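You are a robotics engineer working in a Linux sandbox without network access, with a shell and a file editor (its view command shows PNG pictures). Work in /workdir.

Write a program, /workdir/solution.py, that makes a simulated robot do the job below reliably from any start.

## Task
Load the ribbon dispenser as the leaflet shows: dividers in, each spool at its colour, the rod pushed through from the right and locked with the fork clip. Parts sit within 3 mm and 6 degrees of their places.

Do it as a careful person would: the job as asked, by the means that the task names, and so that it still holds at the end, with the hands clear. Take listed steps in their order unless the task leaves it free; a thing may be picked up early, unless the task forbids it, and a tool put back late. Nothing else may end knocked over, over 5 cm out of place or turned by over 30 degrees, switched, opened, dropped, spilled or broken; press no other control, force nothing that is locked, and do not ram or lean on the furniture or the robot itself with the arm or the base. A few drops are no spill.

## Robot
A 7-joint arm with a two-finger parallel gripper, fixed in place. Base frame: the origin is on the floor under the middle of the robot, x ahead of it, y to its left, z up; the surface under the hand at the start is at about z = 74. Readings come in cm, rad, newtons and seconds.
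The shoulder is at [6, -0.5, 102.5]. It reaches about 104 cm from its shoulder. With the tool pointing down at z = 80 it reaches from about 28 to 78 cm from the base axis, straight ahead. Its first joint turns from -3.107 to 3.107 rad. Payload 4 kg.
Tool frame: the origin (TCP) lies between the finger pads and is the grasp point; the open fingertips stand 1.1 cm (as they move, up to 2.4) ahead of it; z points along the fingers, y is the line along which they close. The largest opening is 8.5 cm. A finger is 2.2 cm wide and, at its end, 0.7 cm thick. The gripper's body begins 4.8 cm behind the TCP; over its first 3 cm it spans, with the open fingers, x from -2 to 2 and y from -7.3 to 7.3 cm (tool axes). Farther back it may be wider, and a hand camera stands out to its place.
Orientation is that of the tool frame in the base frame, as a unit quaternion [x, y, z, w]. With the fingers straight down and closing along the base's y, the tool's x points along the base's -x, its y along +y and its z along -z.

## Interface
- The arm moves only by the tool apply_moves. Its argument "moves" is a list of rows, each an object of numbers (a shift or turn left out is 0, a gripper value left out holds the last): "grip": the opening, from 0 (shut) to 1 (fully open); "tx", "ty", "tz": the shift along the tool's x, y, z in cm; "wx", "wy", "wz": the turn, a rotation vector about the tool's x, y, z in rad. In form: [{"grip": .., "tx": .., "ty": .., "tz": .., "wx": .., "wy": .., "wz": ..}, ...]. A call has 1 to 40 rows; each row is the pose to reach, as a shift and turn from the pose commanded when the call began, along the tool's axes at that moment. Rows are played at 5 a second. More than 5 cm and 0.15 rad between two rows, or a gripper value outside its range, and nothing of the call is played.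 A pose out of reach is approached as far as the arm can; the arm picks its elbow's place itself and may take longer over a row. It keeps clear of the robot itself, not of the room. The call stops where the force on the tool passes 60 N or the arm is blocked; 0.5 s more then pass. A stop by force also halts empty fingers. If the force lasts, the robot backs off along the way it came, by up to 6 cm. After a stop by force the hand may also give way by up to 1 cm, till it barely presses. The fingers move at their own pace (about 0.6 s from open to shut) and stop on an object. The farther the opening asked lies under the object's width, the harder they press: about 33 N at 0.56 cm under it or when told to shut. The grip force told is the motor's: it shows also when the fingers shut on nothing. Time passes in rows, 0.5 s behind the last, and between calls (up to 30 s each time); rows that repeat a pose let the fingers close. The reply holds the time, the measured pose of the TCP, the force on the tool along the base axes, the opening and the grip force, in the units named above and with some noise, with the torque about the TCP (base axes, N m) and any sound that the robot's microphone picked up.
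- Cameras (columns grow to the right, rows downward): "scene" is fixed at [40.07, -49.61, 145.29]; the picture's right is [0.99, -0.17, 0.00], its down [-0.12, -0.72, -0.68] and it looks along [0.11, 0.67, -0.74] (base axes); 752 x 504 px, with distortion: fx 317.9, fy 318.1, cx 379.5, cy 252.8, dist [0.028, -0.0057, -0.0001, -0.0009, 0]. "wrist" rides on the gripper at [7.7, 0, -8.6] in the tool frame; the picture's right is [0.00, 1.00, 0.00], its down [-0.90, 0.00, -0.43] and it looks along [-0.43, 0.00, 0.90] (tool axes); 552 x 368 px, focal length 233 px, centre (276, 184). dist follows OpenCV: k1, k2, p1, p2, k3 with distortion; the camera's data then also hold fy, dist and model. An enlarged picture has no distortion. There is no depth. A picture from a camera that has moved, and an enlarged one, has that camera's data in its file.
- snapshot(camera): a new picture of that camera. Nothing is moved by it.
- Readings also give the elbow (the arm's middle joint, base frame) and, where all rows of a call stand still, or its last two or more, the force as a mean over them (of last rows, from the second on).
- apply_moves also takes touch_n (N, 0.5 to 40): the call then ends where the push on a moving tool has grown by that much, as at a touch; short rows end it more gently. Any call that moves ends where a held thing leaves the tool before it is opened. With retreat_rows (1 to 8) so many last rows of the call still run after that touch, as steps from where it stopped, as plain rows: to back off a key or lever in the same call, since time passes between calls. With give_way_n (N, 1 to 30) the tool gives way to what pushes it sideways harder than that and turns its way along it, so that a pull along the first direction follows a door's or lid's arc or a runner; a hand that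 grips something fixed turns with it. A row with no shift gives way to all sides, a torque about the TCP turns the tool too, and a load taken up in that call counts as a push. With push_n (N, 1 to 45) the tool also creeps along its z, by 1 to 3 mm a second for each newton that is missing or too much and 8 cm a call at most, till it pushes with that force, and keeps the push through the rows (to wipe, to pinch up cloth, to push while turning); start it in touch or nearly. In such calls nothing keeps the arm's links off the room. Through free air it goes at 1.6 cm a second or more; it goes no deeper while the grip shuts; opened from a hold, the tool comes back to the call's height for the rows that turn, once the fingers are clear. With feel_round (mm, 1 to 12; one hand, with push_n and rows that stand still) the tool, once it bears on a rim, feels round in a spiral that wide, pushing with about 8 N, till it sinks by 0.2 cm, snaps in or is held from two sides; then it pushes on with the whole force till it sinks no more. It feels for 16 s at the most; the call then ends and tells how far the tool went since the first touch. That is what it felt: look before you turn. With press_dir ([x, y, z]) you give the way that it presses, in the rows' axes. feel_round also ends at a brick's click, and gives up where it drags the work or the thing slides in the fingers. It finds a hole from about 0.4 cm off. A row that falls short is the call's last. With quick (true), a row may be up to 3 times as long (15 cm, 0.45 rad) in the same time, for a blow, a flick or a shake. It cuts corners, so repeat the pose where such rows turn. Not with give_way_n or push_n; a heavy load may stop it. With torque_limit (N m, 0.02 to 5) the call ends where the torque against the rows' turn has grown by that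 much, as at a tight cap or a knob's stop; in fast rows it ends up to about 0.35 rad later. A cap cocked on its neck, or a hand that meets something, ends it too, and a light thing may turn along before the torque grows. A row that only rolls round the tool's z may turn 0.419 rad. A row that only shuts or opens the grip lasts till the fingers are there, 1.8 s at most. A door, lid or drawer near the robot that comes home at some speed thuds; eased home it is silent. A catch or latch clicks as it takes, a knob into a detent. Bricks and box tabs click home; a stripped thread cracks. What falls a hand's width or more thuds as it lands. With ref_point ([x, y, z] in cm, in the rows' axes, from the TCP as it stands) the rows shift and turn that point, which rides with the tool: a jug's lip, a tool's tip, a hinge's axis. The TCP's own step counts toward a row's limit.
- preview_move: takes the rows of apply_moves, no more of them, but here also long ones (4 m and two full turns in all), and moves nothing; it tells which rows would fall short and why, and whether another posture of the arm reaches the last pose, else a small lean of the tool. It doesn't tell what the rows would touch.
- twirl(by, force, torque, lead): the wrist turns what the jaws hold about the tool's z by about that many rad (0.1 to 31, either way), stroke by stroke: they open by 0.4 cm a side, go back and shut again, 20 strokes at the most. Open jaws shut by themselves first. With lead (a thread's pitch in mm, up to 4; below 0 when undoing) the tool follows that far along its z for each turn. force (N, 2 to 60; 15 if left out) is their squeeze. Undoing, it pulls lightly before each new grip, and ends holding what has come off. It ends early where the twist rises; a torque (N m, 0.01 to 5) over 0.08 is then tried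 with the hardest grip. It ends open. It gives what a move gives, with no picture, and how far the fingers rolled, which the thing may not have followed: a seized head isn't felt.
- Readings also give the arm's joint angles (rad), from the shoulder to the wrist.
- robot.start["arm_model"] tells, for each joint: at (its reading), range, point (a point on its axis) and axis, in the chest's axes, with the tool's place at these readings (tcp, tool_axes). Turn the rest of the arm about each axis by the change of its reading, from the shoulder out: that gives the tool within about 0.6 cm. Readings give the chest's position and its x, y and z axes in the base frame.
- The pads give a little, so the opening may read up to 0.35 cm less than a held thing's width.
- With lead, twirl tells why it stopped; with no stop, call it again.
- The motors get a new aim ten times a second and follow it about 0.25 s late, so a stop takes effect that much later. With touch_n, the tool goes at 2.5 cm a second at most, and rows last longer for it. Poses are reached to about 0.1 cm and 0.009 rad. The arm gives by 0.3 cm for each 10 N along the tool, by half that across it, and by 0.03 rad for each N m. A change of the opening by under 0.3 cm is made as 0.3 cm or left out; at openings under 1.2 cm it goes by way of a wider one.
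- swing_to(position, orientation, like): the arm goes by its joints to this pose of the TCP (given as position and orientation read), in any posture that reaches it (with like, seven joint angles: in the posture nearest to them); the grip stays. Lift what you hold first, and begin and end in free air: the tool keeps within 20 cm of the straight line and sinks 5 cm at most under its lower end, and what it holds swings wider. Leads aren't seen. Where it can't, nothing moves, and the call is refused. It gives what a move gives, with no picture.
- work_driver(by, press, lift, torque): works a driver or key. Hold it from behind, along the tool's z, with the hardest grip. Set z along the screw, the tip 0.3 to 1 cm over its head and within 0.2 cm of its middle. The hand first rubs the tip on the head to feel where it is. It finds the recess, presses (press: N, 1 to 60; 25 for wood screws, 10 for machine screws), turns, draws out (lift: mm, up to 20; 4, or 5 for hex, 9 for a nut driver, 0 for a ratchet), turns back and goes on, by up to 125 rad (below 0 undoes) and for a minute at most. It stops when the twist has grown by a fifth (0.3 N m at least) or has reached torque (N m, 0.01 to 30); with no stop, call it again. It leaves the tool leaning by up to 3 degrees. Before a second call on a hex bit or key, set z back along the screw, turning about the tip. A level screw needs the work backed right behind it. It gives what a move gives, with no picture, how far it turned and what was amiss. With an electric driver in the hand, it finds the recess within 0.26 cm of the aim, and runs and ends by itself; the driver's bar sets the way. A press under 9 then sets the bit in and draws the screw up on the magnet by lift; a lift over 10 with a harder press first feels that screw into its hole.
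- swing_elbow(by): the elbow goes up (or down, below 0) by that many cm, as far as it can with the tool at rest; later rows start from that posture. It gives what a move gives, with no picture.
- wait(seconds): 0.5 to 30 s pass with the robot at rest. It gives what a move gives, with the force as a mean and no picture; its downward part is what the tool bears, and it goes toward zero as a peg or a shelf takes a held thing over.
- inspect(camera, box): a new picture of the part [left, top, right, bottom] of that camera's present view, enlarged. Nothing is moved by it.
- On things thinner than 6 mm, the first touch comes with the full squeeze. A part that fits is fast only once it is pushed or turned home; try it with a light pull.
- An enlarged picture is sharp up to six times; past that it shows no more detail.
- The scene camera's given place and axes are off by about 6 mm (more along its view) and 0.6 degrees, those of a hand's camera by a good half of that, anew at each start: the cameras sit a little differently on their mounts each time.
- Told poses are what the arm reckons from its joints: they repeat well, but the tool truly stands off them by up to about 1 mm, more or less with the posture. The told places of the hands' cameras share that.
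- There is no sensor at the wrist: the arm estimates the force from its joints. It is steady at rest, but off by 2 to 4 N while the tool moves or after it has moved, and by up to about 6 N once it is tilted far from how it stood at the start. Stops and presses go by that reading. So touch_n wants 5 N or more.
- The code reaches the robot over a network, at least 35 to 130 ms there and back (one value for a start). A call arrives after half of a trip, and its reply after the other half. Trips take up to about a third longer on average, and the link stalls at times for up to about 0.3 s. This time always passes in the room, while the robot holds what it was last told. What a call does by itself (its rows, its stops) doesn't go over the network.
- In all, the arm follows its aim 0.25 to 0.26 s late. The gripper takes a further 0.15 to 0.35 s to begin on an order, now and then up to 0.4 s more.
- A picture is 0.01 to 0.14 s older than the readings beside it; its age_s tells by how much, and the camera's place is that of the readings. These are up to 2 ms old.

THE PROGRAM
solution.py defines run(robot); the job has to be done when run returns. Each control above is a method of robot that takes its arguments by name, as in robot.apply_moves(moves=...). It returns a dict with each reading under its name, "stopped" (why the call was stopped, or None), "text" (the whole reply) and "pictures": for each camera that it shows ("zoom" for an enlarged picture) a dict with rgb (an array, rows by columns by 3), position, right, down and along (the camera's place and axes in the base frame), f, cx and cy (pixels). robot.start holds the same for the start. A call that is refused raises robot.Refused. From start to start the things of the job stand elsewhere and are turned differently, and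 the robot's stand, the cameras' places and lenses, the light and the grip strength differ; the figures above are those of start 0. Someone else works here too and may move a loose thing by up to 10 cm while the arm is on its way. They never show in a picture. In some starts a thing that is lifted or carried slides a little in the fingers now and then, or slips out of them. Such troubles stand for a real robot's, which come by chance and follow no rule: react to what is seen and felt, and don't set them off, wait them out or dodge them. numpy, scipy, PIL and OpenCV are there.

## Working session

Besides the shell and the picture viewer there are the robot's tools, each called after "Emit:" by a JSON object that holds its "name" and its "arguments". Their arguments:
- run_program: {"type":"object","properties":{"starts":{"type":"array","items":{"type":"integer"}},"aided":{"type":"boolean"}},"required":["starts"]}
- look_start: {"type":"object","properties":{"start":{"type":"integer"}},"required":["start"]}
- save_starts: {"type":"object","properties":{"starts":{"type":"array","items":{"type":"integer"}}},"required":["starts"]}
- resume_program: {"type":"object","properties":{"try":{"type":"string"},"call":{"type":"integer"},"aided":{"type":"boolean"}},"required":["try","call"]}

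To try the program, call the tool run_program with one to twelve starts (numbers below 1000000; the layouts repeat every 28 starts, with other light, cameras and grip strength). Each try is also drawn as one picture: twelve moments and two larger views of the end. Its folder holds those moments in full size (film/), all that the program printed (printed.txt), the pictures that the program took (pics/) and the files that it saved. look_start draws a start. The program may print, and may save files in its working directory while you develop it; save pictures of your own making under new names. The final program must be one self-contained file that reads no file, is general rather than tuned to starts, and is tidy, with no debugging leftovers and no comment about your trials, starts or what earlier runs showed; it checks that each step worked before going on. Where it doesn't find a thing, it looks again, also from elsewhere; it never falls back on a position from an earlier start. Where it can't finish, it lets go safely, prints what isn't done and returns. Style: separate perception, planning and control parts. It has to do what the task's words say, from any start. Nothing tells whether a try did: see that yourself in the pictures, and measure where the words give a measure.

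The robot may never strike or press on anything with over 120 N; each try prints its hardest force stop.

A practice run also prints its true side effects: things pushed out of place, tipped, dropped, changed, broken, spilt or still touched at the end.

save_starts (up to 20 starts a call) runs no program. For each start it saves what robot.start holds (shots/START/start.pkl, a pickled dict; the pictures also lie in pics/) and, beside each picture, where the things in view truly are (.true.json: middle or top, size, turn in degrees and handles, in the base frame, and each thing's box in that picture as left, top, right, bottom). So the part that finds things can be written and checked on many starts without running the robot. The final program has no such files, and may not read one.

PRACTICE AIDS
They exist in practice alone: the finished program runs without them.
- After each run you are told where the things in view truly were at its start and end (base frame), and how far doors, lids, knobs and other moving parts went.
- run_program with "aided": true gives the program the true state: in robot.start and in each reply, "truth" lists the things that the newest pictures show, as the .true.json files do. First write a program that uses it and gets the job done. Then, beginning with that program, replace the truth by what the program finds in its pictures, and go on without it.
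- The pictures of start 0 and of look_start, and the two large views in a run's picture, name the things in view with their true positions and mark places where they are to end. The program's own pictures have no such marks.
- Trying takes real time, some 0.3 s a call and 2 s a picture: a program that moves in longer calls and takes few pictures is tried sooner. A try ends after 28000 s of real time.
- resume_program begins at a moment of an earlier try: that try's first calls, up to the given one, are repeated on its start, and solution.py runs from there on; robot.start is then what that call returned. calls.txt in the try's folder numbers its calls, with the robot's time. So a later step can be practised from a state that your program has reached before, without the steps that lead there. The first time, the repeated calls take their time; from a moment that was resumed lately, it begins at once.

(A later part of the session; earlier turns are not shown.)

```bash
cd /workdir && cat src/0_head.py src/b_shapes.py src/g_plan.py
```

```text
"""Loads a ribbon dispenser: dividers, spools by colour, the rod, and the fork clip that locks it.

Perception fits models of the things to pictures of the hand's camera, planning
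chooses grasps and places among them, and control moves the arm with a light
touch and checks each step.
"""

import re
from collections import defaultdict
from dataclasses import dataclass, replace
from functools import cached_property, lru_cache
from itertools import chain, cycle, product

import cv2
import numpy as np
from numpy.linalg import inv
from scipy import ndimage
from scipy.optimize import linear_sum_assignment
from scipy.spatial.transform import Rotation


# --------------------------------------------------------------------------
# The things of the job and the hand, as shapes
#
# Every shape has z up and y along the rod's line. The dispenser's origin is
# on the table under its middle dot, and its y points from the end that takes
# the rod (the leaflet's right) to the end with the guide for the clip.
# --------------------------------------------------------------------------

TABLE_Z = 74.0
COLOURS = ("red", "yellow", "green", "blue", "pink")
PITCH = 2.85
FLOOR_Z, HOLE_Z, WALL_TOP, GUIDE_TOP, SIDE_TOP = 1.46, 4.03, 5.84, 4.03, 2.96
WALL_IN, WALL_OUT, GUIDE_IN = 6.93, 7.72, 8.28
BAY_Y = [PITCH * k for k in (2, 1, 0, -1, -2)]
SLOT_Y = [PITCH * k for k in (1.5, 0.5, -0.5, -1.5)]
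FLOOR_DOTS, FRONT_DOTS = [(0, FLOOR_Z + 0.05)], [(-4.0, 0.95), (-3.46, 2.18)]  # x and z
RACK_Y = [4.5 * k for k in (-2, -1, 0, 1, 2)]
REST_FLOOR, RACK_TOP, ROD_REST_Z = 0.59, 1.76, 2.45
DIVIDER_TOP, SPOOL_SEAT_Z, SPOOL_REST_Z = 5.4, 3.98, 3.05
SPOOL_RADIUS, SPOOL_HALF = 2.48, 1.115
KNOB_RADIUS, KNOB_LENGTH, ROD_LENGTH = 1.18, 2.52, 17.68
CLIP_HEAD, CLIP_BLADE, CLIP_Y = 1.61, 4.72, 7.97
LYING = {"divider": shift(0, 2.6, 0.185) @ turn(EX, 90), "spool": shift(z=SPOOL_HALF) @ turn(EX, 90),
         "rod": shift(0, -7, KNOB_RADIUS - 0.03) @ turn(EX, -2.4), "clip": shift(0, 0, 0.58) @ turn(EX, 85.5)}


def dispenser_shape():
    wall = mirrored([(3.41, FLOOR_Z), (3.41, SIDE_TOP), (1.4, WALL_TOP)])
    block = mirrored([(1.18, FLOOR_Z), (1.18, 2.66), (1.11, SIDE_TOP)])
    solids = [box(-4.53, 4.53, -9.9, 10.4, 0.3, 0.9, "dark"),
              box(-3.41, 3.41, -WALL_OUT, 9.01, 0.9, FLOOR_Z, "white")]
    lines = []
    for s in (-1, 1):
        solids += [prism(wall, 1, s * WALL_IN, s * WALL_OUT, "white"),
                   box(s * 3.01, s * 3.41, -WALL_IN, WALL_IN, FLOOR_Z, SIDE_TOP, "white"),
                   box(s * 0.88, s * 2.1, GUIDE_IN, 8.675, FLOOR_Z, GUIDE_TOP, "white"),
                   box(s * 1.56, s * 2.1, WALL_OUT, GUIDE_IN, FLOOR_Z, GUIDE_TOP - 0.1, "white")]
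        solids += [prism([(y + a, b) for a, b in block], 0, s * 2.61, s * 3.01, "white")
                   for y in BAY_Y]
        lines += ring(1, s * WALL_OUT, s, (0, HOLE_Z), 0.585)
        lines += ring(1, s * WALL_IN, -s, (0, HOLE_Z), 0.585)
    for y in BAY_Y:
        lines += ring(2, FLOOR_Z + 0.02, 1, (0, y), 0.745)
        lines += ring(2, 0.92, 1, (-4.0, y), 0.475)
        lines += ring(0, -3.43, -1, (y, 2.18), 0.575)
    return Shape(solids, lines, step=0.3)


def divider_shape():
    foot = mirrored([(2.7, 0), (2.925, 0.25), (2.925, 1.46), (1.19, 3.37)])
    solids = [prism(foot, 1, -0.185, 0.185, "black"),
              box(-1.19, 1.19, -0.185, 0.185, 3.37, DIVIDER_TOP, "black")]
    lines = [e for s in (-1, 1) for e in ring(1, s * 0.185, s, (0, 2.56), 0.675)]
    return Shape(solids, lines, step=0.12)


def spool_shape(colour):
    solids = [cone(1, -0.94, 0.94, 2.37, 2.37, colour)]
    lines = []
    for s in (-1, 1):
        solids.append(cone(1, s * 0.94, s * SPOOL_HALF, SPOOL_RADIUS, SPOOL_RADIUS, "mixed"))
        for radius in (0.64, 1.11, 1.9):
            lines += ring(1, s * SPOOL_HALF, s, (0, 0), radius)
    shape = Shape(solids, lines, step=0.25)
    on_label = np.abs(np.hypot(shape.skin[:, 0], shape.skin[:, 2]) - 1.5) < 0.3
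    shape.skin_tone[on_label] = colour
    return shape


def rod_shape():
    knob = [(-KNOB_LENGTH, 1.03), (-2.37, KNOB_RADIUS), (-0.15, KNOB_RADIUS), (0, 1.03)]
    shaft = [(0, 0.5), (15.02, 0.5), (15.49, 0.285), (16.28, 0.285)]
    point = [(16.28, 0.5), (16.6, 0.5), (ROD_LENGTH, 0.13)]
    return Shape([cone(1, a, b, ra, rb, tone, n=20)
                  for profile, tone in ((knob, "black"), (shaft, "metal"), (point, "metal"))
                  for (a, ra), (b, rb) in zip(profile, profile[1:])], step=0.18)


def clip_shape():
    prong = [(0.37, -1.845), (1.48, -1.845), (1.48, -4.44), (1.29, -CLIP_BLADE),
             (0.65, -CLIP_BLADE), (0.37, -4.23)]
    solids = [box(-1.48, 1.48, -0.58, 0.58, 0, CLIP_HEAD, "orange"),
              box(-1.48, 1.48, -0.21, 0.21, -1.845, 0, "orange")]
    solids += [prism([(s * a, b) for a, b in prong], 1, -0.21, 0.21, "orange") for s in (-1, 1)]
    return Shape(solids, step=0.15)


def rack_shape():
    ends = [-11.2] + [y + s * 0.31 for y in RACK_Y for s in (-1, 1)] + [11.2]
    return Shape([box(-3.59, 3.59, -11.2, 11.2, 0, REST_FLOOR, "grey")]
                 + [box(-2.49, 2.49, a, b, REST_FLOOR, RACK_TOP, "grey")
                    for a, b in zip(ends[::2], ends[1::2])], step=0.4)


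def spool_rest_shape():
    return Shape([box(-2.58, 2.58, -13.5, 13.5, 0, REST_FLOOR, "grey")]
                 + [box(s * 1.84, s * 2.58, -13.5, 13.5, REST_FLOOR, 1.18, "grey")
                    for s in (-1, 1)], step=0.4)


def rod_rest_shape():
    solids = [box(-1.99, 1.99, -6.75, 6.75, 0, REST_FLOOR, "grey")]
    for s in (-1, 1):
        solids.append(box(-0.65, 0.65, s * 5.55, s * 6.75, REST_FLOOR, ROD_REST_Z - 0.45, "grey"))
        solids += [box(t * 0.65, t * 1.99, s * 5.55, s * 6.75, REST_FLOOR, 2.78, "grey") for t in (-1, 1)]
    return Shape(solids, step=0.4)


def finger_reach(width):
    """How far the fingertips stand ahead of the TCP at this opening."""
    return float(np.sqrt(5.75 ** 2 - (width / 2 - 0.57) ** 2)) - 3.33


def link(a, b, half_thickness, half_width):
    along = unit(np.subtract(b, a)) * half_thickness
    across = np.array([-along[1], along[0]])
    a, b = a - along, b + along
    return prism([a + across, b + across, b - across, a - across], 0, -half_width, half_width, "hand")


def finger_solids(width):
    tip, h = finger_reach(width), width / 2
    solids = []
    for s in (-1, 1):
        back = [(s * (h + a), tip - b) for a, b in ((0.65, 0.6), (1.2, 1.0), (1.4, 3.75), (0.65, 3.75))]
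        knuckle, elbow = (s * (h + 0.75), tip - 4.45), (s * (h + 2.55), tip - 5.0)
        solids += [box(-1.09, 1.09, s * h, s * (h + 0.65), tip - 3.75, tip, "hand"), prism(back, 0, -0.8, 0.8, "hand"),
                   link((s * 1.32, -7.75), knuckle, 0.6, 1.95), link(knuckle, elbow, 0.65, 1.35),
                   link(elbow, (s * (5.6 + h / 7), -6.3 - h / 2), 0.7, 1.35),
                   prism(mirrored([(1.1, 0), (1.75, s * 1.2), (1.75, s * 3)]), 2, -7, -5, "hand")]
    return solids + [box(-3.4, 3.4, -3.8, 3.8, -10, -6.8, "hand")]


@lru_cache(maxsize=None)
def _hand_shapes(width):
    body = [cone(2, -13, -8.2, 4.2, 3.8, "hand", n=12), cone(2, -31, -13, 4.8, 4.7, "hand", n=12),
            box(3.0, 9.7, -1.8, 1.8, -12.2, -8.2, "hand"), box(-7.3, -3.0, -1.8, 1.8, -13, -8, "hand"),
            box(3.0, 7.5, -4.7, 4.7, -16.5, -13.5, "hand")]
    return Shape(finger_solids(width), step=0.3), Shape(body, step=1.0)


def fingers_shape(width):
    return _hand_shapes(round(min(max(width, 0.0), 8.5), 1))[0]


def hand_body_shape():
    return _hand_shapes(8.5)[1]


def on_table(T):
    return raised(T, TABLE_Z - T[2, 3])


def clearance(shape, T, placed, limit=1.0):
    """About how far a placed shape keeps from the table and from the others, up to a limit."""
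    points = place(T, shape.cloud)
    gaps = [points[:, 2].min() - TABLE_Z, limit]
    for other, U in placed:
        if np.linalg.norm(place(T, shape.middle) - place(U, other.middle)) < shape.radius + other.radius + limit:
            gaps += [other.nearest(place(inv(U), points), limit),
                     shape.nearest(place(inv(T) @ U, other.cloud), limit)]
    return float(min(gaps))


def overlaps(shape, T, placed):
    """Does a placed shape take up much of the room of one of the others?"""
    core = place(T, shape.skin - 0.17 * shape.skin_normal)
    return any(np.mean(other.depth(place(inv(U), core)) < 0.05) > 0.3 for other, U in placed)


DISPENSER, DIVIDER, ROD, CLIP = dispenser_shape(), divider_shape(), rod_shape(), clip_shape()
RACK, SPOOL_REST, ROD_REST = rack_shape(), spool_rest_shape(), rod_rest_shape()
SPOOLS = {colour: spool_shape(colour) for colour in COLOURS}


# --------------------------------------------------------------------------
# Planning: reach, routes, grasps and places to put things
# --------------------------------------------------------------------------

SHOULDER = np.array([6.0, -0.5, 102.5])
UPPER_ARM, FOREARM, HAND_LENGTH = 42.1, 31.45, 30.95
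HAND_DOWN = turn(EX, 180)  # fingers down, camera on the side of +x
OPEN = 8.5
GRAZE, BRUSH = -0.08, -0.45  # the least room for the hand in a plan, and with a part that it already holds


def posture(T):
    """The easiest joint angles with the elbow upright for a tool pose, and their strain.

    The strain is 0 at ease, and infinite out of reach or beyond the end of a joint.
    """
    wrist = place(T, (0, 0, -HAND_LENGTH)) - SHOULDER
    span = np.linalg.norm(wrist)
    if not 28 < span < 72.3:
        return None, np.inf
    swing = np.arctan2(wrist[1], wrist[0])
    lean = np.arccos(wrist[2] / span) - np.arccos((UPPER_ARM ** 2 + span ** 2 - FOREARM ** 2) / (2 * UPPER_ARM * span))
    bend = np.arccos((span ** 2 - UPPER_ARM ** 2 - FOREARM ** 2) / (2 * UPPER_ARM * FOREARM))
    R = (Rotation.from_euler("ZY", [swing, lean + bend]).as_matrix().T @ T[:3, :3]) * (-1, -1, 1)
    options = []
    for side in (1, -1):
        roll, twist = -np.arctan2(side * R[1, 2], side * R[0, 2]), -np.arctan2(side * R[2, 1], -side * R[2, 0])
        flex = side * np.arccos(np.clip(R[2, 2], -1, 1))
        shares = [(1.0 - bend) / 0.7, (abs(roll) - 1.1) / 1.0, min(0.5 - flex, 0.4) / 0.5,
                  (abs(flex) - 1.6) / 0.35, (abs(twist) - 1.9) / 0.95]
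        options.append((np.array([swing, lean, 0, bend, roll, flex, twist]),
                        np.inf if max(shares) > 1 else float(np.sum(np.maximum(shares, 0) ** 2))))
    return min(options, key=lambda option: option[1])


def strain(T):
    return posture(T)[1]


def lean_and_twist(T):
    """A tool's lean from the vertical as a rotation vector, and its twist about the vertical."""
    axis = np.cross(-EZ, T[:3, 2])
    lean = unit(axis) * np.radians(angle_between(-EZ, T[:3, 2]))
    twist = heading(Rotation.from_rotvec(-lean).apply(T[:3, 0]))
    outward = heading(place(T, (0, 0, -HAND_LENGTH)) - SHOULDER)
    return lean, outward + (twist - outward + 180) % 360 - 180


def between(start, goal):
    """Tool poses from one to the other that never twist the wrist across the end of its range."""
    (lean_a, twist_a), (lean_b, twist_b) = lean_and_twist(start), lean_and_twist(goal)
    count = 1 + int(max(np.linalg.norm(goal[:3, 3] - start[:3, 3]) / 4.2,
                        (np.radians(abs(twist_b - twist_a)) + np.linalg.norm(lean_b - lean_a)) / 0.14))
    return [nudge(np.r_[start[:3, 3] + s * (goal - start)[:3, 3], lean_a + s * (lean_b - lean_a)])
            @ turn(EZ, twist_a + s * (twist_b - twist_a)) @ HAND_DOWN for s in np.linspace(0, 1, count + 1)]


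def lowest(T, load=None):
    """The height of the lowest point of the hand and of what it holds."""
    points = [fingers_shape(0).corners, fingers_shape(OPEN).corners, hand_body_shape().corners]
    if load is not None:
        points.append(load)
    return place(T, np.vstack(points))[:, 2].min()


def route(start, goal, floor, load=None):
    """Poses that lead up, across with everything above the floor, and down to the goal."""
    start, end = (raised(T, max(floor - lowest(T, load), 0)) for T in (start, goal))
    return [raised(T, max(floor - lowest(T, load), 0)) for T in between(start, end)] + [goal]


def overlooks():
    """Tool poses, in pairs, from which the camera sees the back and the front of the bench."""
    places = ((60, -10), (50, 14), (62, 18), (50, -18), (60, 2), (46, 28))
    tilts = cycle([turn(EY, -23) @ HAND_DOWN, turn(EY, -15) @ HAND_DOWN])
    return [moved(R, (x, y, TABLE_Z + 46) - place(R, CAMERA_MOUNT[:3, 3])) for (x, y), R in zip(places, tilts)]


def ring_of_vantages(point, floor):
    """Tool poses from which the camera sees a point from three sides."""
    outward = turn(EZ, heading(point - SHOULDER))
    return [vantage(point, 21, floor, like=outward @ turn(EY, -tilt) @ turn(EZ, twist) @ HAND_DOWN)
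            for tilt, twist in ((8, 85), (25, 0), (8, -85))]


def vantage(point, distance, floor, load=None, like=None, aside=0.0):
    """A tool pose from which the camera sees a point just above the fingertips."""
    sight = CAMERA_MOUNT @ turn(EX, 7) @ shift(aside, 0, distance)
    outward = turn(EZ, heading(point - SHOULDER))
    options = [(0.0, like)] if like is not None else []
    options += [(0.5 + abs(tilt - 18) / 40, outward @ turn(EY, -tilt) @ HAND_DOWN) for tilt in range(-12, 43, 6)]
    poses = []
    for cost, R in options:
        T = pose(R[:3, :3], point - R[:3, :3] @ sight[:3, 3])
        T = raised(T, max(floor - lowest(T, load), 0))
        poses.append((cost + 0.6 * strain(T), T))
    cost, T = min(poses, key=lambda option: option[0])
    if cost == np.inf:
        raise Setback("no place to look from")
    return T


def likeliest(patches, last_seen, searched):
    """Where to look among (place, area) patches: at one of a part's size, near by and not yet searched."""
    def doubt(patch):
        near, area = patch
        return (abs(np.log(area / 8)) + np.linalg.norm((near - last_seen)[:2]) / 10
                + 1.5 * sum(np.linalg.norm((near - spot)[:2]) < 2.5 for spot in searched))

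    return min(patches, key=doubt)[0]


@dataclass(eq=False)
class Grasp:
    tool: np.ndarray  # in the part's frame
    width: float
    opening: float
    cost: float
    to_seat: bool = True


def pinch(point, approach, closing, width, depth):
    """The tool pose that has a point on the pads' middle line, so far behind the fingertips."""
    R = np.c_[np.cross(closing, approach), closing, approach]
    return pose(R, point - R[:, 2] * (finger_reach(width) - depth))


def slanted_pinch(z, far_face, slant, width):
    """Pads on the sides of a flat part, slanted out of its plane, down to its far face."""
    T = pinch(np.array([0, 0, z]), turn(EX, slant)[:3, :3] @ -EZ, EX, width, 0)
    into, tip = np.sign(slant) * EY, finger_reach(width)
    low_side = np.sign(T[:3, 0] @ into) * min((90 - abs(slant)) / 35, 1)
    T = T @ shift(-0.95 * low_side, 0, 0.15)
    corners = place(T, [(-1.09, 0, tip), (1.09, 0, tip)])
    return moved(T, into * (far_face - (corners @ into).max()))


@lru_cache(maxsize=None)
def grasps_of(kind):
    """The ways to hold a part, apart from those that its symmetries give."""
    def about(axis, degrees):
        return turn(axis, degrees)[:3, :3] @ -EZ

    def both(angles):
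        return sorted({s * a for a in angles for s in (-1, 1)})

    if kind == "divider":
        return ([Grasp(pinch(np.array([0, 0, z]), about(EY, a), EY, 0.37, depth), 0.37, opening,
                       abs(a) / 40 + cost, abs(a) < 50)
                 for a in both((0, 8, 14, 20, 28, 40, 60, 85))
                 for z, depth, opening, cost in ((4.1, 1.1, 1.7, 0), (4.6, 0.7, 1.5, 0.7), (4.6, 0.2, 1.3, 1.5))]
                + [Grasp(slanted_pinch(4.35, 0.14, a, 2.36), 2.36, 3.5, 1.5 + abs(abs(a) - 45) / 30, abs(a) < 60)
                   for a in both((35, 45, 55, 70, 90))]
                + [Grasp(slanted_pinch(0.85, 0.14, a, 5.8), 5.8, 7.0, 4, False) for a in both((70, 90))]
                + [Grasp(pinch(np.array([x, 0, z]), about(EY, a), EY, 0.37, 0.3), 0.37, 1.4, 4, False)
                   for x, z, angles in ((2.2, 1, (60, 90, 135, 180)), (-2.2, 1, (-60, -90, -135, 180)),
                                        (0, 0.7, (150, 180, -150))) for a in angles])
    if kind == "spool":
        return ([Grasp(pinch(np.zeros(3), about(EX, a), EX, 4.9, 0.5 + abs(a) / 50), 4.9, opening,
                       abs(a) / 15 + cost, a == 0)
                 for a in both((0, 15, 30)) for opening, cost in ((6.8, 0), (5.7, 0.5))]
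                + [Grasp(slanted_pinch(0, 0.9, a, 4.9), 4.9, opening, 2 + abs(abs(a) - 45) / 30 + cost, False)
                   for a in both((35, 45, 55, 70, 90)) for opening, cost in ((6.8, 0), (5.7, 0.5))])
    if kind == "rod":
        return ([Grasp(pinch(np.array([0, -1.6, 0]), about(EX, a), -EX, 2.36, 0.45), 2.36, 4.0, cost)
                 for a, cost in ((21, 0), (18, 0.4))]
                + [Grasp(pinch(np.array([0, y, 0]), about(EX, a), s * EX, width, 0.4), width, width + 1.3,
                         2 + abs(a) / 20 + y / 10, False)
                   for y, width in ((-1.25, 2.36), (2.5, 1.0), (6, 1.0), (9, 1.0))
                   for a in both((0, 20)) for s in (-1, 1)])
    return ([Grasp(slanted_pinch(z, 0.5, a, 2.94), 2.94, opening, abs(abs(a) - 45) / 20 + cost + z - 0.8, abs(a) < 62)
             for a in both((35, 40, 45, 52, 60, 75, 90)) for z in (0.8, 1.3) for opening, cost in ((4.4, 0), (3.6, 0.6))]
            + [Grasp(slanted_pinch(z, far_face, a, 2.94), 2.94, 4.0, cost, False)
               for z in (-1, -2.5, -3.7) for a in both((70, 90)) for far_face, cost in ((0.8, 3), (0.15, 4))]
            + [Grasp(pinch(np.array([0, 0, 0.9]), about(EY, a), EY, 1.16, 0.4), 1.16, 2.4, 2.5 + abs(a) / 40, abs(a) < 50)
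               for a in both((0, 20, 45, 70, 90))])


def symmetries(kind):
    """The turns that leave a part looking the same."""
    flips = [np.eye(4)] if kind == "rod" else [np.eye(4), turn(EZ, 180)]
    rolls = range(0, 360, 10) if kind in ("rod", "spool") else [0]
    return [turn(EY, roll) @ flip for roll in rolls for flip in flips]


@dataclass(eq=False)
class Target:
    """A place for a part, which it enters from so far off along a way."""
    pose: np.ndarray
    way: np.ndarray
    standoff: float
    fixture: Thing = None
    is_final: bool = False
    cost: float = 0.0


@dataclass
class Plan:
    pick: np.ndarray
    grasp: Grasp
    cost: float


def pose_cost(T):
    lean = angle_between(T[:3, 2], -EZ)
    return np.inf if lean > 65 else strain(T) + (lean / 40) ** 2


def hand_room(T, width, placed):
    """The least gap that the fingers, at this opening, and the hand's body keep."""
    return min(clearance(fingers_shape(width), T, placed, 0.6), clearance(hand_body_shape(), T, placed, 1.3) - 0.7)


def pick_cost(scene, part, T, grasp):
    """What it costs to come down on a part at this tool pose; infinite if the hand has no room."""
    others = scene.placed(part)
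    lifted = [(part.shape, raised(part.pose, 0.1))]
    if strain(raised(T, 9)) == np.inf or hand_room(T, grasp.width, others) < GRAZE:
        return np.inf
    room = min(hand_room(raised(T, h), grasp.opening, others + lifted) for h in (0.15, 1.2, 3, 6))
    return np.inf if room < 0.08 else 2 * (0.6 - room)


def place_cost(scene, part, T, grasp, target, least_room):
    """What it costs to bring the hand to this tool pose along the target's way, and off it."""
    others, hover = scene.placed(part), 0.0  # how far over the table the part hangs when the fingers touch it
    if target.fixture is None:
        hover = max(-hand_room(T, grasp.width, []), -hand_room(T, release_opening(grasp), []), 0)
    T = raised(T, hover)
    far = moved(T, target.way * target.standoff)
    if max(strain(raised(far, 6)), strain(raised(T, 6))) == np.inf:
        return np.inf
    way_in = [moved(T, target.way * back) for back in np.arange(0, target.standoff, 1.5)] + [far, raised(far, 4)]
    way_out = [raised(T, height) for height in (0, 1.5, 3, 5)]
    room = np.inf
    for U, width in chain(product(way_out, [release_opening(grasp)]), product(way_in, [grasp.width])):
        room = min(room, hand_room(U, width, others))
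        if room < least_room:
            return np.inf
    return strain(far) + 2 * (0.6 - room) + 8 * hover


def release_opening(grasp):
    return min(grasp.opening, grasp.width + 1.1)


def cheapest(options, true_cost, patience=60):
    """Of (rough cost, option) pairs, the option that costs least once the rest of its cost is added."""
    best, choice = np.inf, None
    for k, (cost, option) in enumerate(sorted((o for o in options if o[0] < np.inf), key=lambda o: o[0])):
        if cost >= best or (choice is not None and k > patience):
            break
        cost += true_cost(option)
        if cost < best:
            best, choice = cost, option
    return best, choice


def plan_place(scene, part, grasp, targets, least_room=GRAZE):
    """The best target for a part in this grasp: (cost, (target, turn of the part in it))."""
    options = [(target.cost + pose_cost(target.pose @ turned @ grasp.tool), (target, turned))
               for target in targets if grasp.to_seat or not target.is_final
               for turned in symmetries(part.kind)
               if (target.pose @ turned @ grasp.tool)[2, 2] < -0.4]
    return cheapest(options, lambda o: place_cost(scene, part, o[0].pose @ o[1] @ grasp.tool, grasp, o[0], least_room), 6)


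def levelled(part):
    """The pose of a flat part that leans sideways, as if its raised side lay as low as the other."""
    x, _, z = part.pose[:3, :3].T
    level = unit(np.cross(EZ, z))
    level *= np.sign(level @ x)
    return raised(pose(np.c_[level, np.cross(z, level), z], part.pose[:3, 3]), -abs(x[2]) * part.shape.high[0])


def pick_frames(part):
    """The frames in which to lay out a part's grasps, with their costs; level pads miss no thin edge."""
    if part.kind in ("rod", "spool"):
        return [(pose(facing(part.pose[:3, 1], 0)[:3, :3], part.pose[:3, 3]), 0)]
    if abs(part.pose[2, 1]) > 0.9 and abs(part.pose[2, 0]) > 0.06:
        return [(levelled(part), 0), (part.pose, 1.5)]
    return [(part.pose, 0)]


def plan_transfer(scene, part, targets):
    """The best way to take a part so that it can be put at one of the targets, or None."""
    tools = [(P @ turned @ grasp.tool, grasp, cost) for P, cost in pick_frames(part)
             for grasp in grasps_of(part.kind) for turned in symmetries(part.kind)]
    options = [(cost + grasp.cost + pose_cost(T), (T, grasp)) for T, grasp, cost in tools if T[2, 2] < -0.4]

    @lru_cache(maxsize=None)
    def onward_cost(grasp):
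        return plan_place(scene, part, grasp, targets)[0]

    def rest_of_cost(option):
        onward = onward_cost(option[1])
        return onward + pick_cost(scene, part, *option) if onward < np.inf else np.inf

    cost, pick = cheapest(options, rest_of_cost, 25)
    return pick and Plan(*pick, cost)


def free_spot(scene, part, offsets):
    """A point of the table, near the middle of the bench, with room at these offsets from it."""
    spots = scene.bare_spots
    for shape, T in scene.placed(part):
        spots = spots[shape.depth(place(inv(T), spots + EZ * 0.5)) > 1]
    if not len(spots):
        return None
    grid = np.round(spots[:, :2] - spots[:, :2].min(0)).astype(int) + 1
    bare = np.zeros(grid.max(0) + 2, bool)
    bare[tuple(grid.T)] = True
    room = ndimage.distance_transform_edt(bare)
    least = np.min([ndimage.map_coordinates(room, (grid + offset[:2]).T, order=0) for offset in offsets], axis=0)
    score = np.minimum(least, 8) - 0.12 * np.abs(np.hypot(*spots[:, :2].T) - 57)
    score -= 0.04 * np.linalg.norm(spots - scene.dispenser.pose[:3, 3], axis=1)
    return spots[score.argmax()] if least[score.argmax()] > 3 else None


def table_targets(scene, part, upright=False):
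    """Places on the bare table from which a part is easy to take in the grasp that seats it."""
    lying = shift(z=SPOOL_RADIUS) if upright else LYING[part.kind]
    targets = []
    for degrees in (0, 25, -25, 50, -50, 90, -90):
        if part is scene.rod:
            R = turn(EZ, heading(scene.dispenser.pose[:3, 0]) + degrees)
            spot = free_spot(scene, part, [R[:3, 1] * y for y in (-9, -4, 0, 5, 10)])
        else:
            spot = free_spot(scene, part, [np.zeros(3)])
            R = None if spot is None else turn(EZ, heading(spot - SHOULDER) + degrees - 90)
        if spot is not None:
            targets.append(Target(shift(*spot) @ R @ lying, EZ, 2.0, cost=abs(degrees) / 50))
    return targets


def rest_targets(scene, part):
    """The free places for a part in the rest that it came from."""
    rest = {"divider": scene.rack, "spool": scene.spool_rest}.get(part.kind)
    if rest is None or rest.pose is None:
        return []
    others = scene.placed(part, rest)
    return [Target(T, EZ, 2.5, rest) for T in scene.seats(rest, part)[::3]
            if clearance(part.shape, raised(T, 1.5), others, 1.8) > 1.5]


def leading_on(scene, part, targets):
    """Those of the targets from which a part could be taken on to its seat, with the cost of that added."""
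    before, found = part.pose, []
    for target in targets:
        part.pose = target.pose
        plan = plan_transfer(scene, part, final_targets(scene, part))
        if plan:
            found.append(replace(target, cost=target.cost + plan.cost))
    part.pose = before
    return found


def stopovers(scene, part, use_rest=True):
    """Lists of places, best first, where a part can be set down to be taken in a better grasp."""
    if use_rest:
        yield leading_on(scene, part, rest_targets(scene, part))
    for upright in (True, False) if part.kind == "spool" else (False,):
        yield leading_on(scene, part, table_targets(scene, part, upright))


def final_targets(scene, part):
    """The seat in the dispenser that a part goes to next."""
    seat = scene.vacant(scene.homes(part), part)[:1]
    if part is scene.rod:
        return [Target(T, -T[:3, 1], ROD_LENGTH + 1.5, scene.dispenser, True) for T in seat]
    if part is scene.clip:
        prongs_first = shift(z=CLIP_HEAD / 2) @ turn(EX, -9) @ shift(z=-CLIP_HEAD / 2)
        return [Target(T @ prongs_first, EZ, 5.8, scene.dispenser, True) for T in seat]
    return [Target(T, EZ, 3.5 if part.kind == "divider" else 6.5, scene.dispenser, True) for T in seat]


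def rod_target_like(scene, T):
    """The rod's target, rolled as a rod in this pose is."""
    target = final_targets(scene, scene.rod)[0]
    return replace(target, pose=min((target.pose @ turned for turned in symmetries("rod")),
                                    key=lambda U: angle_between(U[:3, 2], T[:3, 2])))


def due_parts(scene):
    """The parts that may go in next, in the leaflet's order; one that lies in the way comes first."""
    waiting = [part for part in scene.parts if not scene.is_home(part)]
    return sorted((part for part in waiting if part.kind == waiting[0].kind),
                  key=lambda part: part.pose is None or not scene.in_dispenser(part))


def plan_part(scene, part):
    """How to take a part to its seat, or else to a stopover."""
    for targets in chain([final_targets(scene, part)], stopovers(scene, part)):
        plan = plan_transfer(scene, part, targets)
        if plan:
            return plan
    return None


def next_part(scene):
    """The part to take next: one that can be reached, if there is such."""
    due = due_parts(scene)
    found = [part for part in due if part.pose is not None]
    if not found:
        raise Setback(f"the {due[0].name} was not found")
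    return next((part for part in found[:-1] if plan_part(scene, part)), found[-1])


def plan_put(scene, part, grasp, misses):
    """Where the held part goes: its seat, after some misses a stopover, at last any bare spot."""
    first = [final_targets(scene, part)] if misses < 3 and part in due_parts(scene) else []
    for targets in chain(first, stopovers(scene, part, misses < 5), [table_targets(scene, part)]):
        _, choice = plan_place(scene, part, grasp, targets, BRUSH)
        if choice:
            target, turned = choice
            return replace(target, pose=target.pose @ turned)
    raise Setback(f"there is no room for the {part.name}")


def plan_press(scene):
    """The tool pose that has the shut fingertips on the clip's head."""
    head = place(scene.clip.pose, (0, 0, CLIP_HEAD))
    tools = [pinch(head, -EZ, side * scene.dispenser.pose[:3, k], 0, 0) for k in (0, 1) for side in (-1, 1)]
    return min(tools, key=lambda T: strain(T) + strain(raised(T, 6)))
```

```bash
cd /workdir && cat src/f_scene.py && sed -n 1,60p src/e_find.py && ls runs | tail -30 && cat runs/026_start73/log.txt | tail -40
```

```text
# --------------------------------------------------------------------------
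# What is known of the bench
# --------------------------------------------------------------------------

HOME_WITHIN = {"divider": 0.45, "spool": 0.45, "rod": 0.25, "clip": 0.3}


class Setback(Exception):
    """A step did not go as planned; the bench has to be looked over again."""


@dataclass(eq=False)
class Thing:
    name: str
    kind: str
    shape: Shape
    tone: str = "mixed"
    pose: np.ndarray = None

    @property
    def middle(self):
        return place(self.pose, self.shape.middle)


class Scene:
    def __init__(self):
        self.dispenser = Thing("dispenser", "fixture", DISPENSER)
        self.rack = Thing("divider rest", "fixture", RACK)
        self.spool_rest = Thing("spool rest", "fixture", SPOOL_REST)
        self.rod_rest = Thing("rod rest", "fixture", ROD_REST)
        self.leaflet = Thing("leaflet", "fixture", None)
        self.dividers = [Thing("divider", "divider", DIVIDER, "black") for _ in SLOT_Y]
        self.spools = {c: Thing(c + " spool", "spool", SPOOLS[c], c) for c in COLOURS}
        self.rod = Thing("rod", "rod", ROD, "black")
        self.clip = Thing("clip", "clip", CLIP, "orange")
        self.fixtures = [self.dispenser, self.rack, self.spool_rest, self.rod_rest]
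        self.parts = [*self.dividers, *self.spools.values(), self.rod, self.clip]
        self.bay_colours = None
        self.in_hand = None
        self.bare_spots = np.zeros((0, 3))
        self.last_seen = {}  # by a part's name, where such a part was lost or found loose

    def placed(self, *but):
        return [(thing.shape, thing.pose) for thing in [*self.fixtures, self.leaflet, *self.parts]
                if thing.pose is not None and thing not in but]

    def missing(self):
        return [part for part in self.parts if part.pose is None and part is not self.in_hand]

    def lose(self, part, near):
        part.pose, self.last_seen[part.name] = None, near

    @property
    def floor(self):
        """The height above which the hand and its load are clear of everything on the bench."""
        return 1.5 + max([place(T, shape.corners)[:, 2].max() for shape, T in self.placed(self.leaflet)]
                         + [TABLE_Z + WALL_TOP])

    def on_bench(self, point):
        """Does a point lie ahead of the robot, within its reach and in front of the leaflet?"""
        back = np.inf if self.leaflet.pose is None else self.leaflet.shape.low[0]
        return 25 < point[0] < back and np.hypot(*point[:2]) < 88

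    def rod_seat(self, back=0.0):
        return self.dispenser.pose @ shift(0, -WALL_OUT - back, HOLE_Z)

    def clip_seat(self, above=0.0):
        return self.dispenser.pose @ shift(0, CLIP_Y, FLOOR_Z + CLIP_BLADE + above)

    def homes(self, part):
        """The seats in the dispenser in which a part may end."""
        if self.dispenser.pose is None or self.bay_colours is None:
            return []
        if part.kind == "divider":
            return [self.dispenser.pose @ shift(0, y, FLOOR_Z) for y in SLOT_Y]
        if part.kind == "spool":
            return [self.dispenser.pose @ shift(0, BAY_Y[self.bay_colours.index(part.tone)], SPOOL_SEAT_Z)]
        return [self.rod_seat() if part is self.rod else self.clip_seat()]

    def is_home(self, part):
        return any(sits_in(part, seat, HOME_WITHIN[part.kind], 7) for seat in self.homes(part))

    def all_of(self, kind):
        return [part for part in self.parts if part.kind == kind]

    def are_home(self, parts):
        return all(self.is_home(part) for part in parts)

    def vacant(self, seats, part):
        """Those of the seats that no other part of this kind sits in."""
        return [seat for seat in seats
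                if not any(sits_in(other, seat, 1.3, 30) for other in self.all_of(part.kind) if other is not part)]

    def seats(self, fixture, part):
        """The vacant poses in which a part may be found in a fixture."""
        local = []
        if fixture is self.dispenser:
            local = {"divider": [shift(0, y, FLOOR_Z) for y in SLOT_Y],
                     "spool": [shift(0, y, SPOOL_SEAT_Z) for y in BAY_Y],
                     "rod": [shift(0, -WALL_OUT - back, HOLE_Z) for back in np.arange(0, 13, 0.8)],
                     "clip": [shift(0, CLIP_Y, FLOOR_Z + CLIP_BLADE + above) for above in (0, 1, 2)]}[part.kind]
        elif (fixture, part.kind) == (self.rack, "divider"):
            local = [shift(x, y, REST_FLOOR) for y in RACK_Y for x in (0, -1, 1)]
        elif (fixture, part.kind) == (self.spool_rest, "spool"):
            local = [shift(0, y, SPOOL_REST_Z) for y in np.arange(-12.8, 13, 0.8)]
        elif (fixture, part.kind) == (self.rod_rest, "rod"):
            local = [turn(EZ, a) @ shift(0, y, ROD_REST_Z) for a in (0, 180) for y in (-7, -8, -9)]
        return self.vacant([fixture.pose @ T for T in local], part)

    def move(self, fixture, T):
        """Take a new pose for a fixture, and with it for the parts at home in it. Returns the change."""
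        change = np.eye(4) if fixture.pose is None else T @ inv(fixture.pose)
        for part in self.parts:
            if fixture is self.dispenser and self.is_home(part):
                part.pose = change @ part.pose
        fixture.pose = T
        return change

    def in_dispenser(self, part):
        x, y, z = place(inv(self.dispenser.pose), part.middle)
        return abs(x) < 3.5 and abs(y) < 9


def sits_in(part, seat, within, degrees):
    """Does a part lie in this seat, whichever way round it may do so?"""
    if part.pose is None:
        return False
    T = inv(seat) @ part.pose
    axes = [1] if part.kind in ("spool", "rod") else [1, 2]
    return (np.linalg.norm(place(T, part.shape.middle) - part.shape.middle) < within
            and all(abs(T[k, k]) > np.cos(np.radians(degrees)) for k in axes)
            and {"spool": 1, "rod": T[1, 1]}.get(part.kind, T[2, 2]) > 0)


def rod_entered(scene):
    """How far the rod's tip stands in the dispenser's first hole, or None if it is elsewhere."""
    if scene.rod.pose is not None:
        T = inv(scene.dispenser.pose) @ scene.rod.pose
        if T[1, 1] > 0.9:
            outside = (-WALL_OUT - T[1, 3]) / T[1, 1]
            x, _, z = place(T, (0, outside, 0))
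            if np.hypot(x, z - HOLE_Z) < 0.6 and -1 < outside < ROD_LENGTH - 0.3:
                return ROD_LENGTH - outside
    return None


def clip_entered(scene):
    """How far the clip stands above its seat with its prongs in the guide, or None."""
    if scene.clip.pose is not None:
        T = inv(scene.clip_seat()) @ scene.clip.pose
        x, y, z = place(T, (0, 0, -CLIP_BLADE))
        if T[2, 2] > 0.96 and abs(x) < 0.4 and abs(y) < 0.3 and z + CLIP_BLADE < GUIDE_TOP - FLOOR_Z - 0.15:
            return z + CLIP_BLADE
    return None


# --------------------------------------------------------------------------
# Perception, part 3: finding things
# --------------------------------------------------------------------------

ON_TABLE = leeway(0.8, 0.8, 0.05, 0, 0, 5)
NEAR_BY = leeway(0.5, 0.5, 0.1, 0, 0, 2)
END_ON = leeway(0.4, 0.1, 0.3, 0, 0, 1.5)  # for the dispenser seen along its length
FREE = leeway(0.7, 0.7, 0.7, 12, 12, 12)
SLACK_IN_HAND = {"divider": leeway(0.6, 0.08, 0.6, 2, 10, 2), "spool": leeway(0.6, 0.08, 0.8, 0, 10, 3),
                 "rod": leeway(0.5, 0.08, 0.6, 0.7, 7, 1.5), "clip": leeway(0.6, 0.08, 0.6, 2, 10, 2)}
ASKEW = leeway(0.4, 0.1, 0.4, 10, 10, 8)
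EDGE_ON = leeway(0.15, 0.1, 0.15, 0, 1, 0)  # for a divider held by its faces, which shows too little for more
SLACK_IN_SEAT = {"divider": leeway(0.1, 0.15, 0.5, 6, 3, 2), "spool": leeway(0.1, 0.15, 0.5, 5, 0, 3),
                 "rod": leeway(0.04, 0.6, 0.04, 0.2, 0, 0.2), "clip": leeway(0.06, 0.06, 0.8, 1, 1, 1)}
LEAST_EDGES = 0.33  # the share of its outline that a fixture has to show
LEAST_EDGES_AND_TONES = {"divider": (0.35, 0.6), "spool": (0.4, 0.3), "rod": (0.35, 0.7), "clip": (0.38, 0.1)}
FINEST_SCALE = 36  # pixels per cm


def is_convincing(part, fit, strictness=1.0):
    edges, tones = LEAST_EDGES_AND_TONES[part.kind]
    return fit.edges > strictness * edges and fit.tones > tones


def laid_flat(part, T):
    """The pose in which a flat part lies on the table that is nearest to this one."""
    flat = turn(EZ, heading(T[:3, 2]) + 90) @ LYING[part.kind] @ turn(EZ, 0 if T[2, 1] > 0 else 180)
    x, y, _ = place(T, part.shape.middle) - place(flat, part.shape.middle)
    return shift(x, y, TABLE_Z) @ flat


def grounded(part, T, views, hiders):
    """The pose of a part on the table; its height, and its tilt if it lies free, are surer than the views."""
    flat, height = laid_flat(part, T), place(T, part.shape.corners)[:, 2].min() - TABLE_Z
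    lies_free = abs(T[2, 1]) > 0.96 and clearance(part.shape, raised(flat, 0.4), hiders) > 0.35
    if height > (0.8 if lies_free else 0.25):
        return T
    T = flat if lies_free else raised(T, -height)
    return fit_shape(part.shape, T, views, leeway(0.3, 0.3, 0, 0, 0, 2), hiders, shift(*place(T, part.shape.middle))).pose


def slack_of(part, along, degrees):
    """The leeway of a part, which has none about the axis of a round one."""
    swing = degrees * min(4 / part.shape.radius, 1)
    return leeway(along, along, along, swing, 0 if part.kind in ("spool", "rod") else degrees, swing)


def surround(thing, margin):
    """The corners of a box round a thing."""
    return place(thing.pose, list(product(*zip(thing.shape.low - margin, thing.shape.high + margin))))


def facing_like(T, earlier):
    """A pose or its half turn, whichever lies nearer to an earlier one."""
    return T if earlier is None or T[:3, 0] @ earlier[:3, 0] > 0 else T @ turn(EZ, 180)


def cover(view, placed, margin=0.0, tone=None):
023_start37
023_start50
023_start51
023_start55
024_start33
024_start55
024_start56
024_start57
024_start61
024_start62
025_start63
025_start64
025_start66
025_start67
025_start68
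025_start69
025_start70
025_start71
025_start72
025_start75
025_start76
025_start82
026_start58
026_start64
026_start66
026_start68
026_start73
026_start76
026_start77
026_start78
   fit#243 look_over rack [100, 101] d [-0.19 -0.01 0.02 | 0.0 0.0 -0.1] e0.68 t0.97 s1.00
   fit#244 look_over rack [100, 101] d [-0.00 0.00 -0.06 | 0.0 0.0 -0.0] e0.68 t0.97 s1.00
   fit#245 look_over spool_rest [102, 103] d [0.15 -0.04 -0.06 | 0.0 0.0 0.2] e0.80 t1.00 s1.00
   fit#246 look_over spool_rest [102, 103] d [-0.00 -0.00 -0.06 | 0.0 0.0 0.0] e0.80 t1.00 s1.00
   fit#247 look_over rod_rest [104, 105] d [0.17 0.02 -0.03 | 0.0 0.0 0.0] e0.60 t0.99 s1.00
   fit#248 look_over rod_rest [104, 105] d [0.00 0.00 -0.05 | 0.0 0.0 0.0] e0.59 t0.99 s1.00
   find_loose clip #255 [61.94 31.63 74.42 | 82.9 -24.3 -25.8] e0.57 t0.99 s0.99
pick @293 t469 clip
   fit#257 measure clip [108, 109] d [0.04 -0.09 0.00 | 0.7 -0.7 -0.1] e0.62 t0.99 s1.00
   fit#258 measure clip [109] d [0.01 0.03 0.03 | -0.0 -0.0 -0.0] e0.58 t0.99 s1.00
   plan w2.9 o4.4 c0.8 tool [61.03 30.16 76.75 lean 33 cost 4.2 cpu 0.4
   fit#260 measure clip [108, 109, 110] d [0.01 0.02 -0.07 | 0.0 -0.0 0.1] e0.66 t1.00 s1.00
   fit#261 measure clip [110] d [0.00 0.08 -0.01 | 0.0 0.0 0.0] e0.80 t1.00 s1.00
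   fit#263 measure_held clip [111] d [-0.08 0.01 0.18 | 0.7 2.6 0.2] e0.78 t1.00 s1.00
put @304 t485 clip
   fit#264 measure_held clip [112, 113] d [0.11 -0.00 -0.13 | 0.0 -2.2 0.0] e0.82 t0.98 s1.00
   fit#265 measure_fixture dispenser [112, 113] d [-0.02 0.06 -0.06 | 0.0 0.0 -0.1] e0.77 t0.59 s0.05
   glide @311 touch off [-0.01  0.72 -0.03] F [-0.1, -0.1, -0.9] 
   glide @312 touch off [ 0.02 -0.05  2.24] F [0.0, -3.0, -1.8] 
let_go @312 t500 lean 44 left [-0.05 -0.50 1.56 | -0.3 -0.1 -0.3]
   fit#266 measure_fixture dispenser [114] d [0.08 -0.08 0.11 | 0.0 0.0 0.5] e0.76 t0.71 s0.06
   fit#267 measure clip [114] d [-0.02 0.01 0.14 | -0.1 -0.3 -0.1] e0.26 t0.61 s0.68
   fit#268 measure clip [114] d [0.08 -0.10 0.06 | 0.0 0.0 0.0] e0.24 t0.60 s0.68
SETBACK @316 the clip is not where it should be
take_stock @317 t505 
   find_fixture dispenser #272 [59.93 13.04 74.00 | 0.0 0.0 -4.3] e0.70 t0.48 s1.00
   find_fixture rack #276 [72.33 11.56 73.99 | 0.0 0.0 175.8] e0.70 t0.96 s0.54
   find_fixture spool_rest #280 [45.84 25.34 74.02 | 0.0 0.0 21.0] e0.68 t0.98 s0.80
   find_fixture rod_rest #284 [46.88 -2.28 74.00 | 0.0 0.0 7.0] e0.67 t0.96 s1.00
   fit#285 look_over dispenser [117, 118] d [0.12 -0.04 -0.01 | 0.0 0.0 -0.1] e0.80 t0.77 s0.48
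   find_seated clip #288 [60.71 20.97 80.16 | -0.3 0.9 -3.6] e0.77 t0.95 s0.60
   fit#289 look_over dispenser [117, 118] d [-0.00 0.00 -0.01 | 0.0 0.0 0.0] e0.83 t0.81 s0.45
   fit#290 look_over rack [119, 120] d [-0.13 0.03 -0.07 | 0.0 0.0 0.2] e0.68 t0.98 s1.00
   fit#291 look_over rack [119, 120] d [-0.00 -0.00 -0.08 | 0.0 0.0 -0.0] e0.68 t0.98 s1.00
   fit#292 look_over spool_rest [121, 122] d [0.04 -0.11 -0.09 | 0.0 0.0 0.1] e0.80 t1.00 s1.00
   fit#293 look_over spool_rest [121, 122] d [-0.00 -0.00 -0.08 | 0.0 0.0 0.0] e0.80 t1.00 s1.00
   fit#294 look_over rod_rest [123, 124] d [0.09 -0.10 -0.07 | 0.0 0.0 0.1] e0.59 t0.99 s1.00
   fit#295 look_over rod_rest [123, 124] d [0.00 -0.00 -0.07 | 0.0 0.0 -0.0] e0.59 t0.99 s1.00
finish @337 t534 
cpu 67 calls 339 pics 125
```

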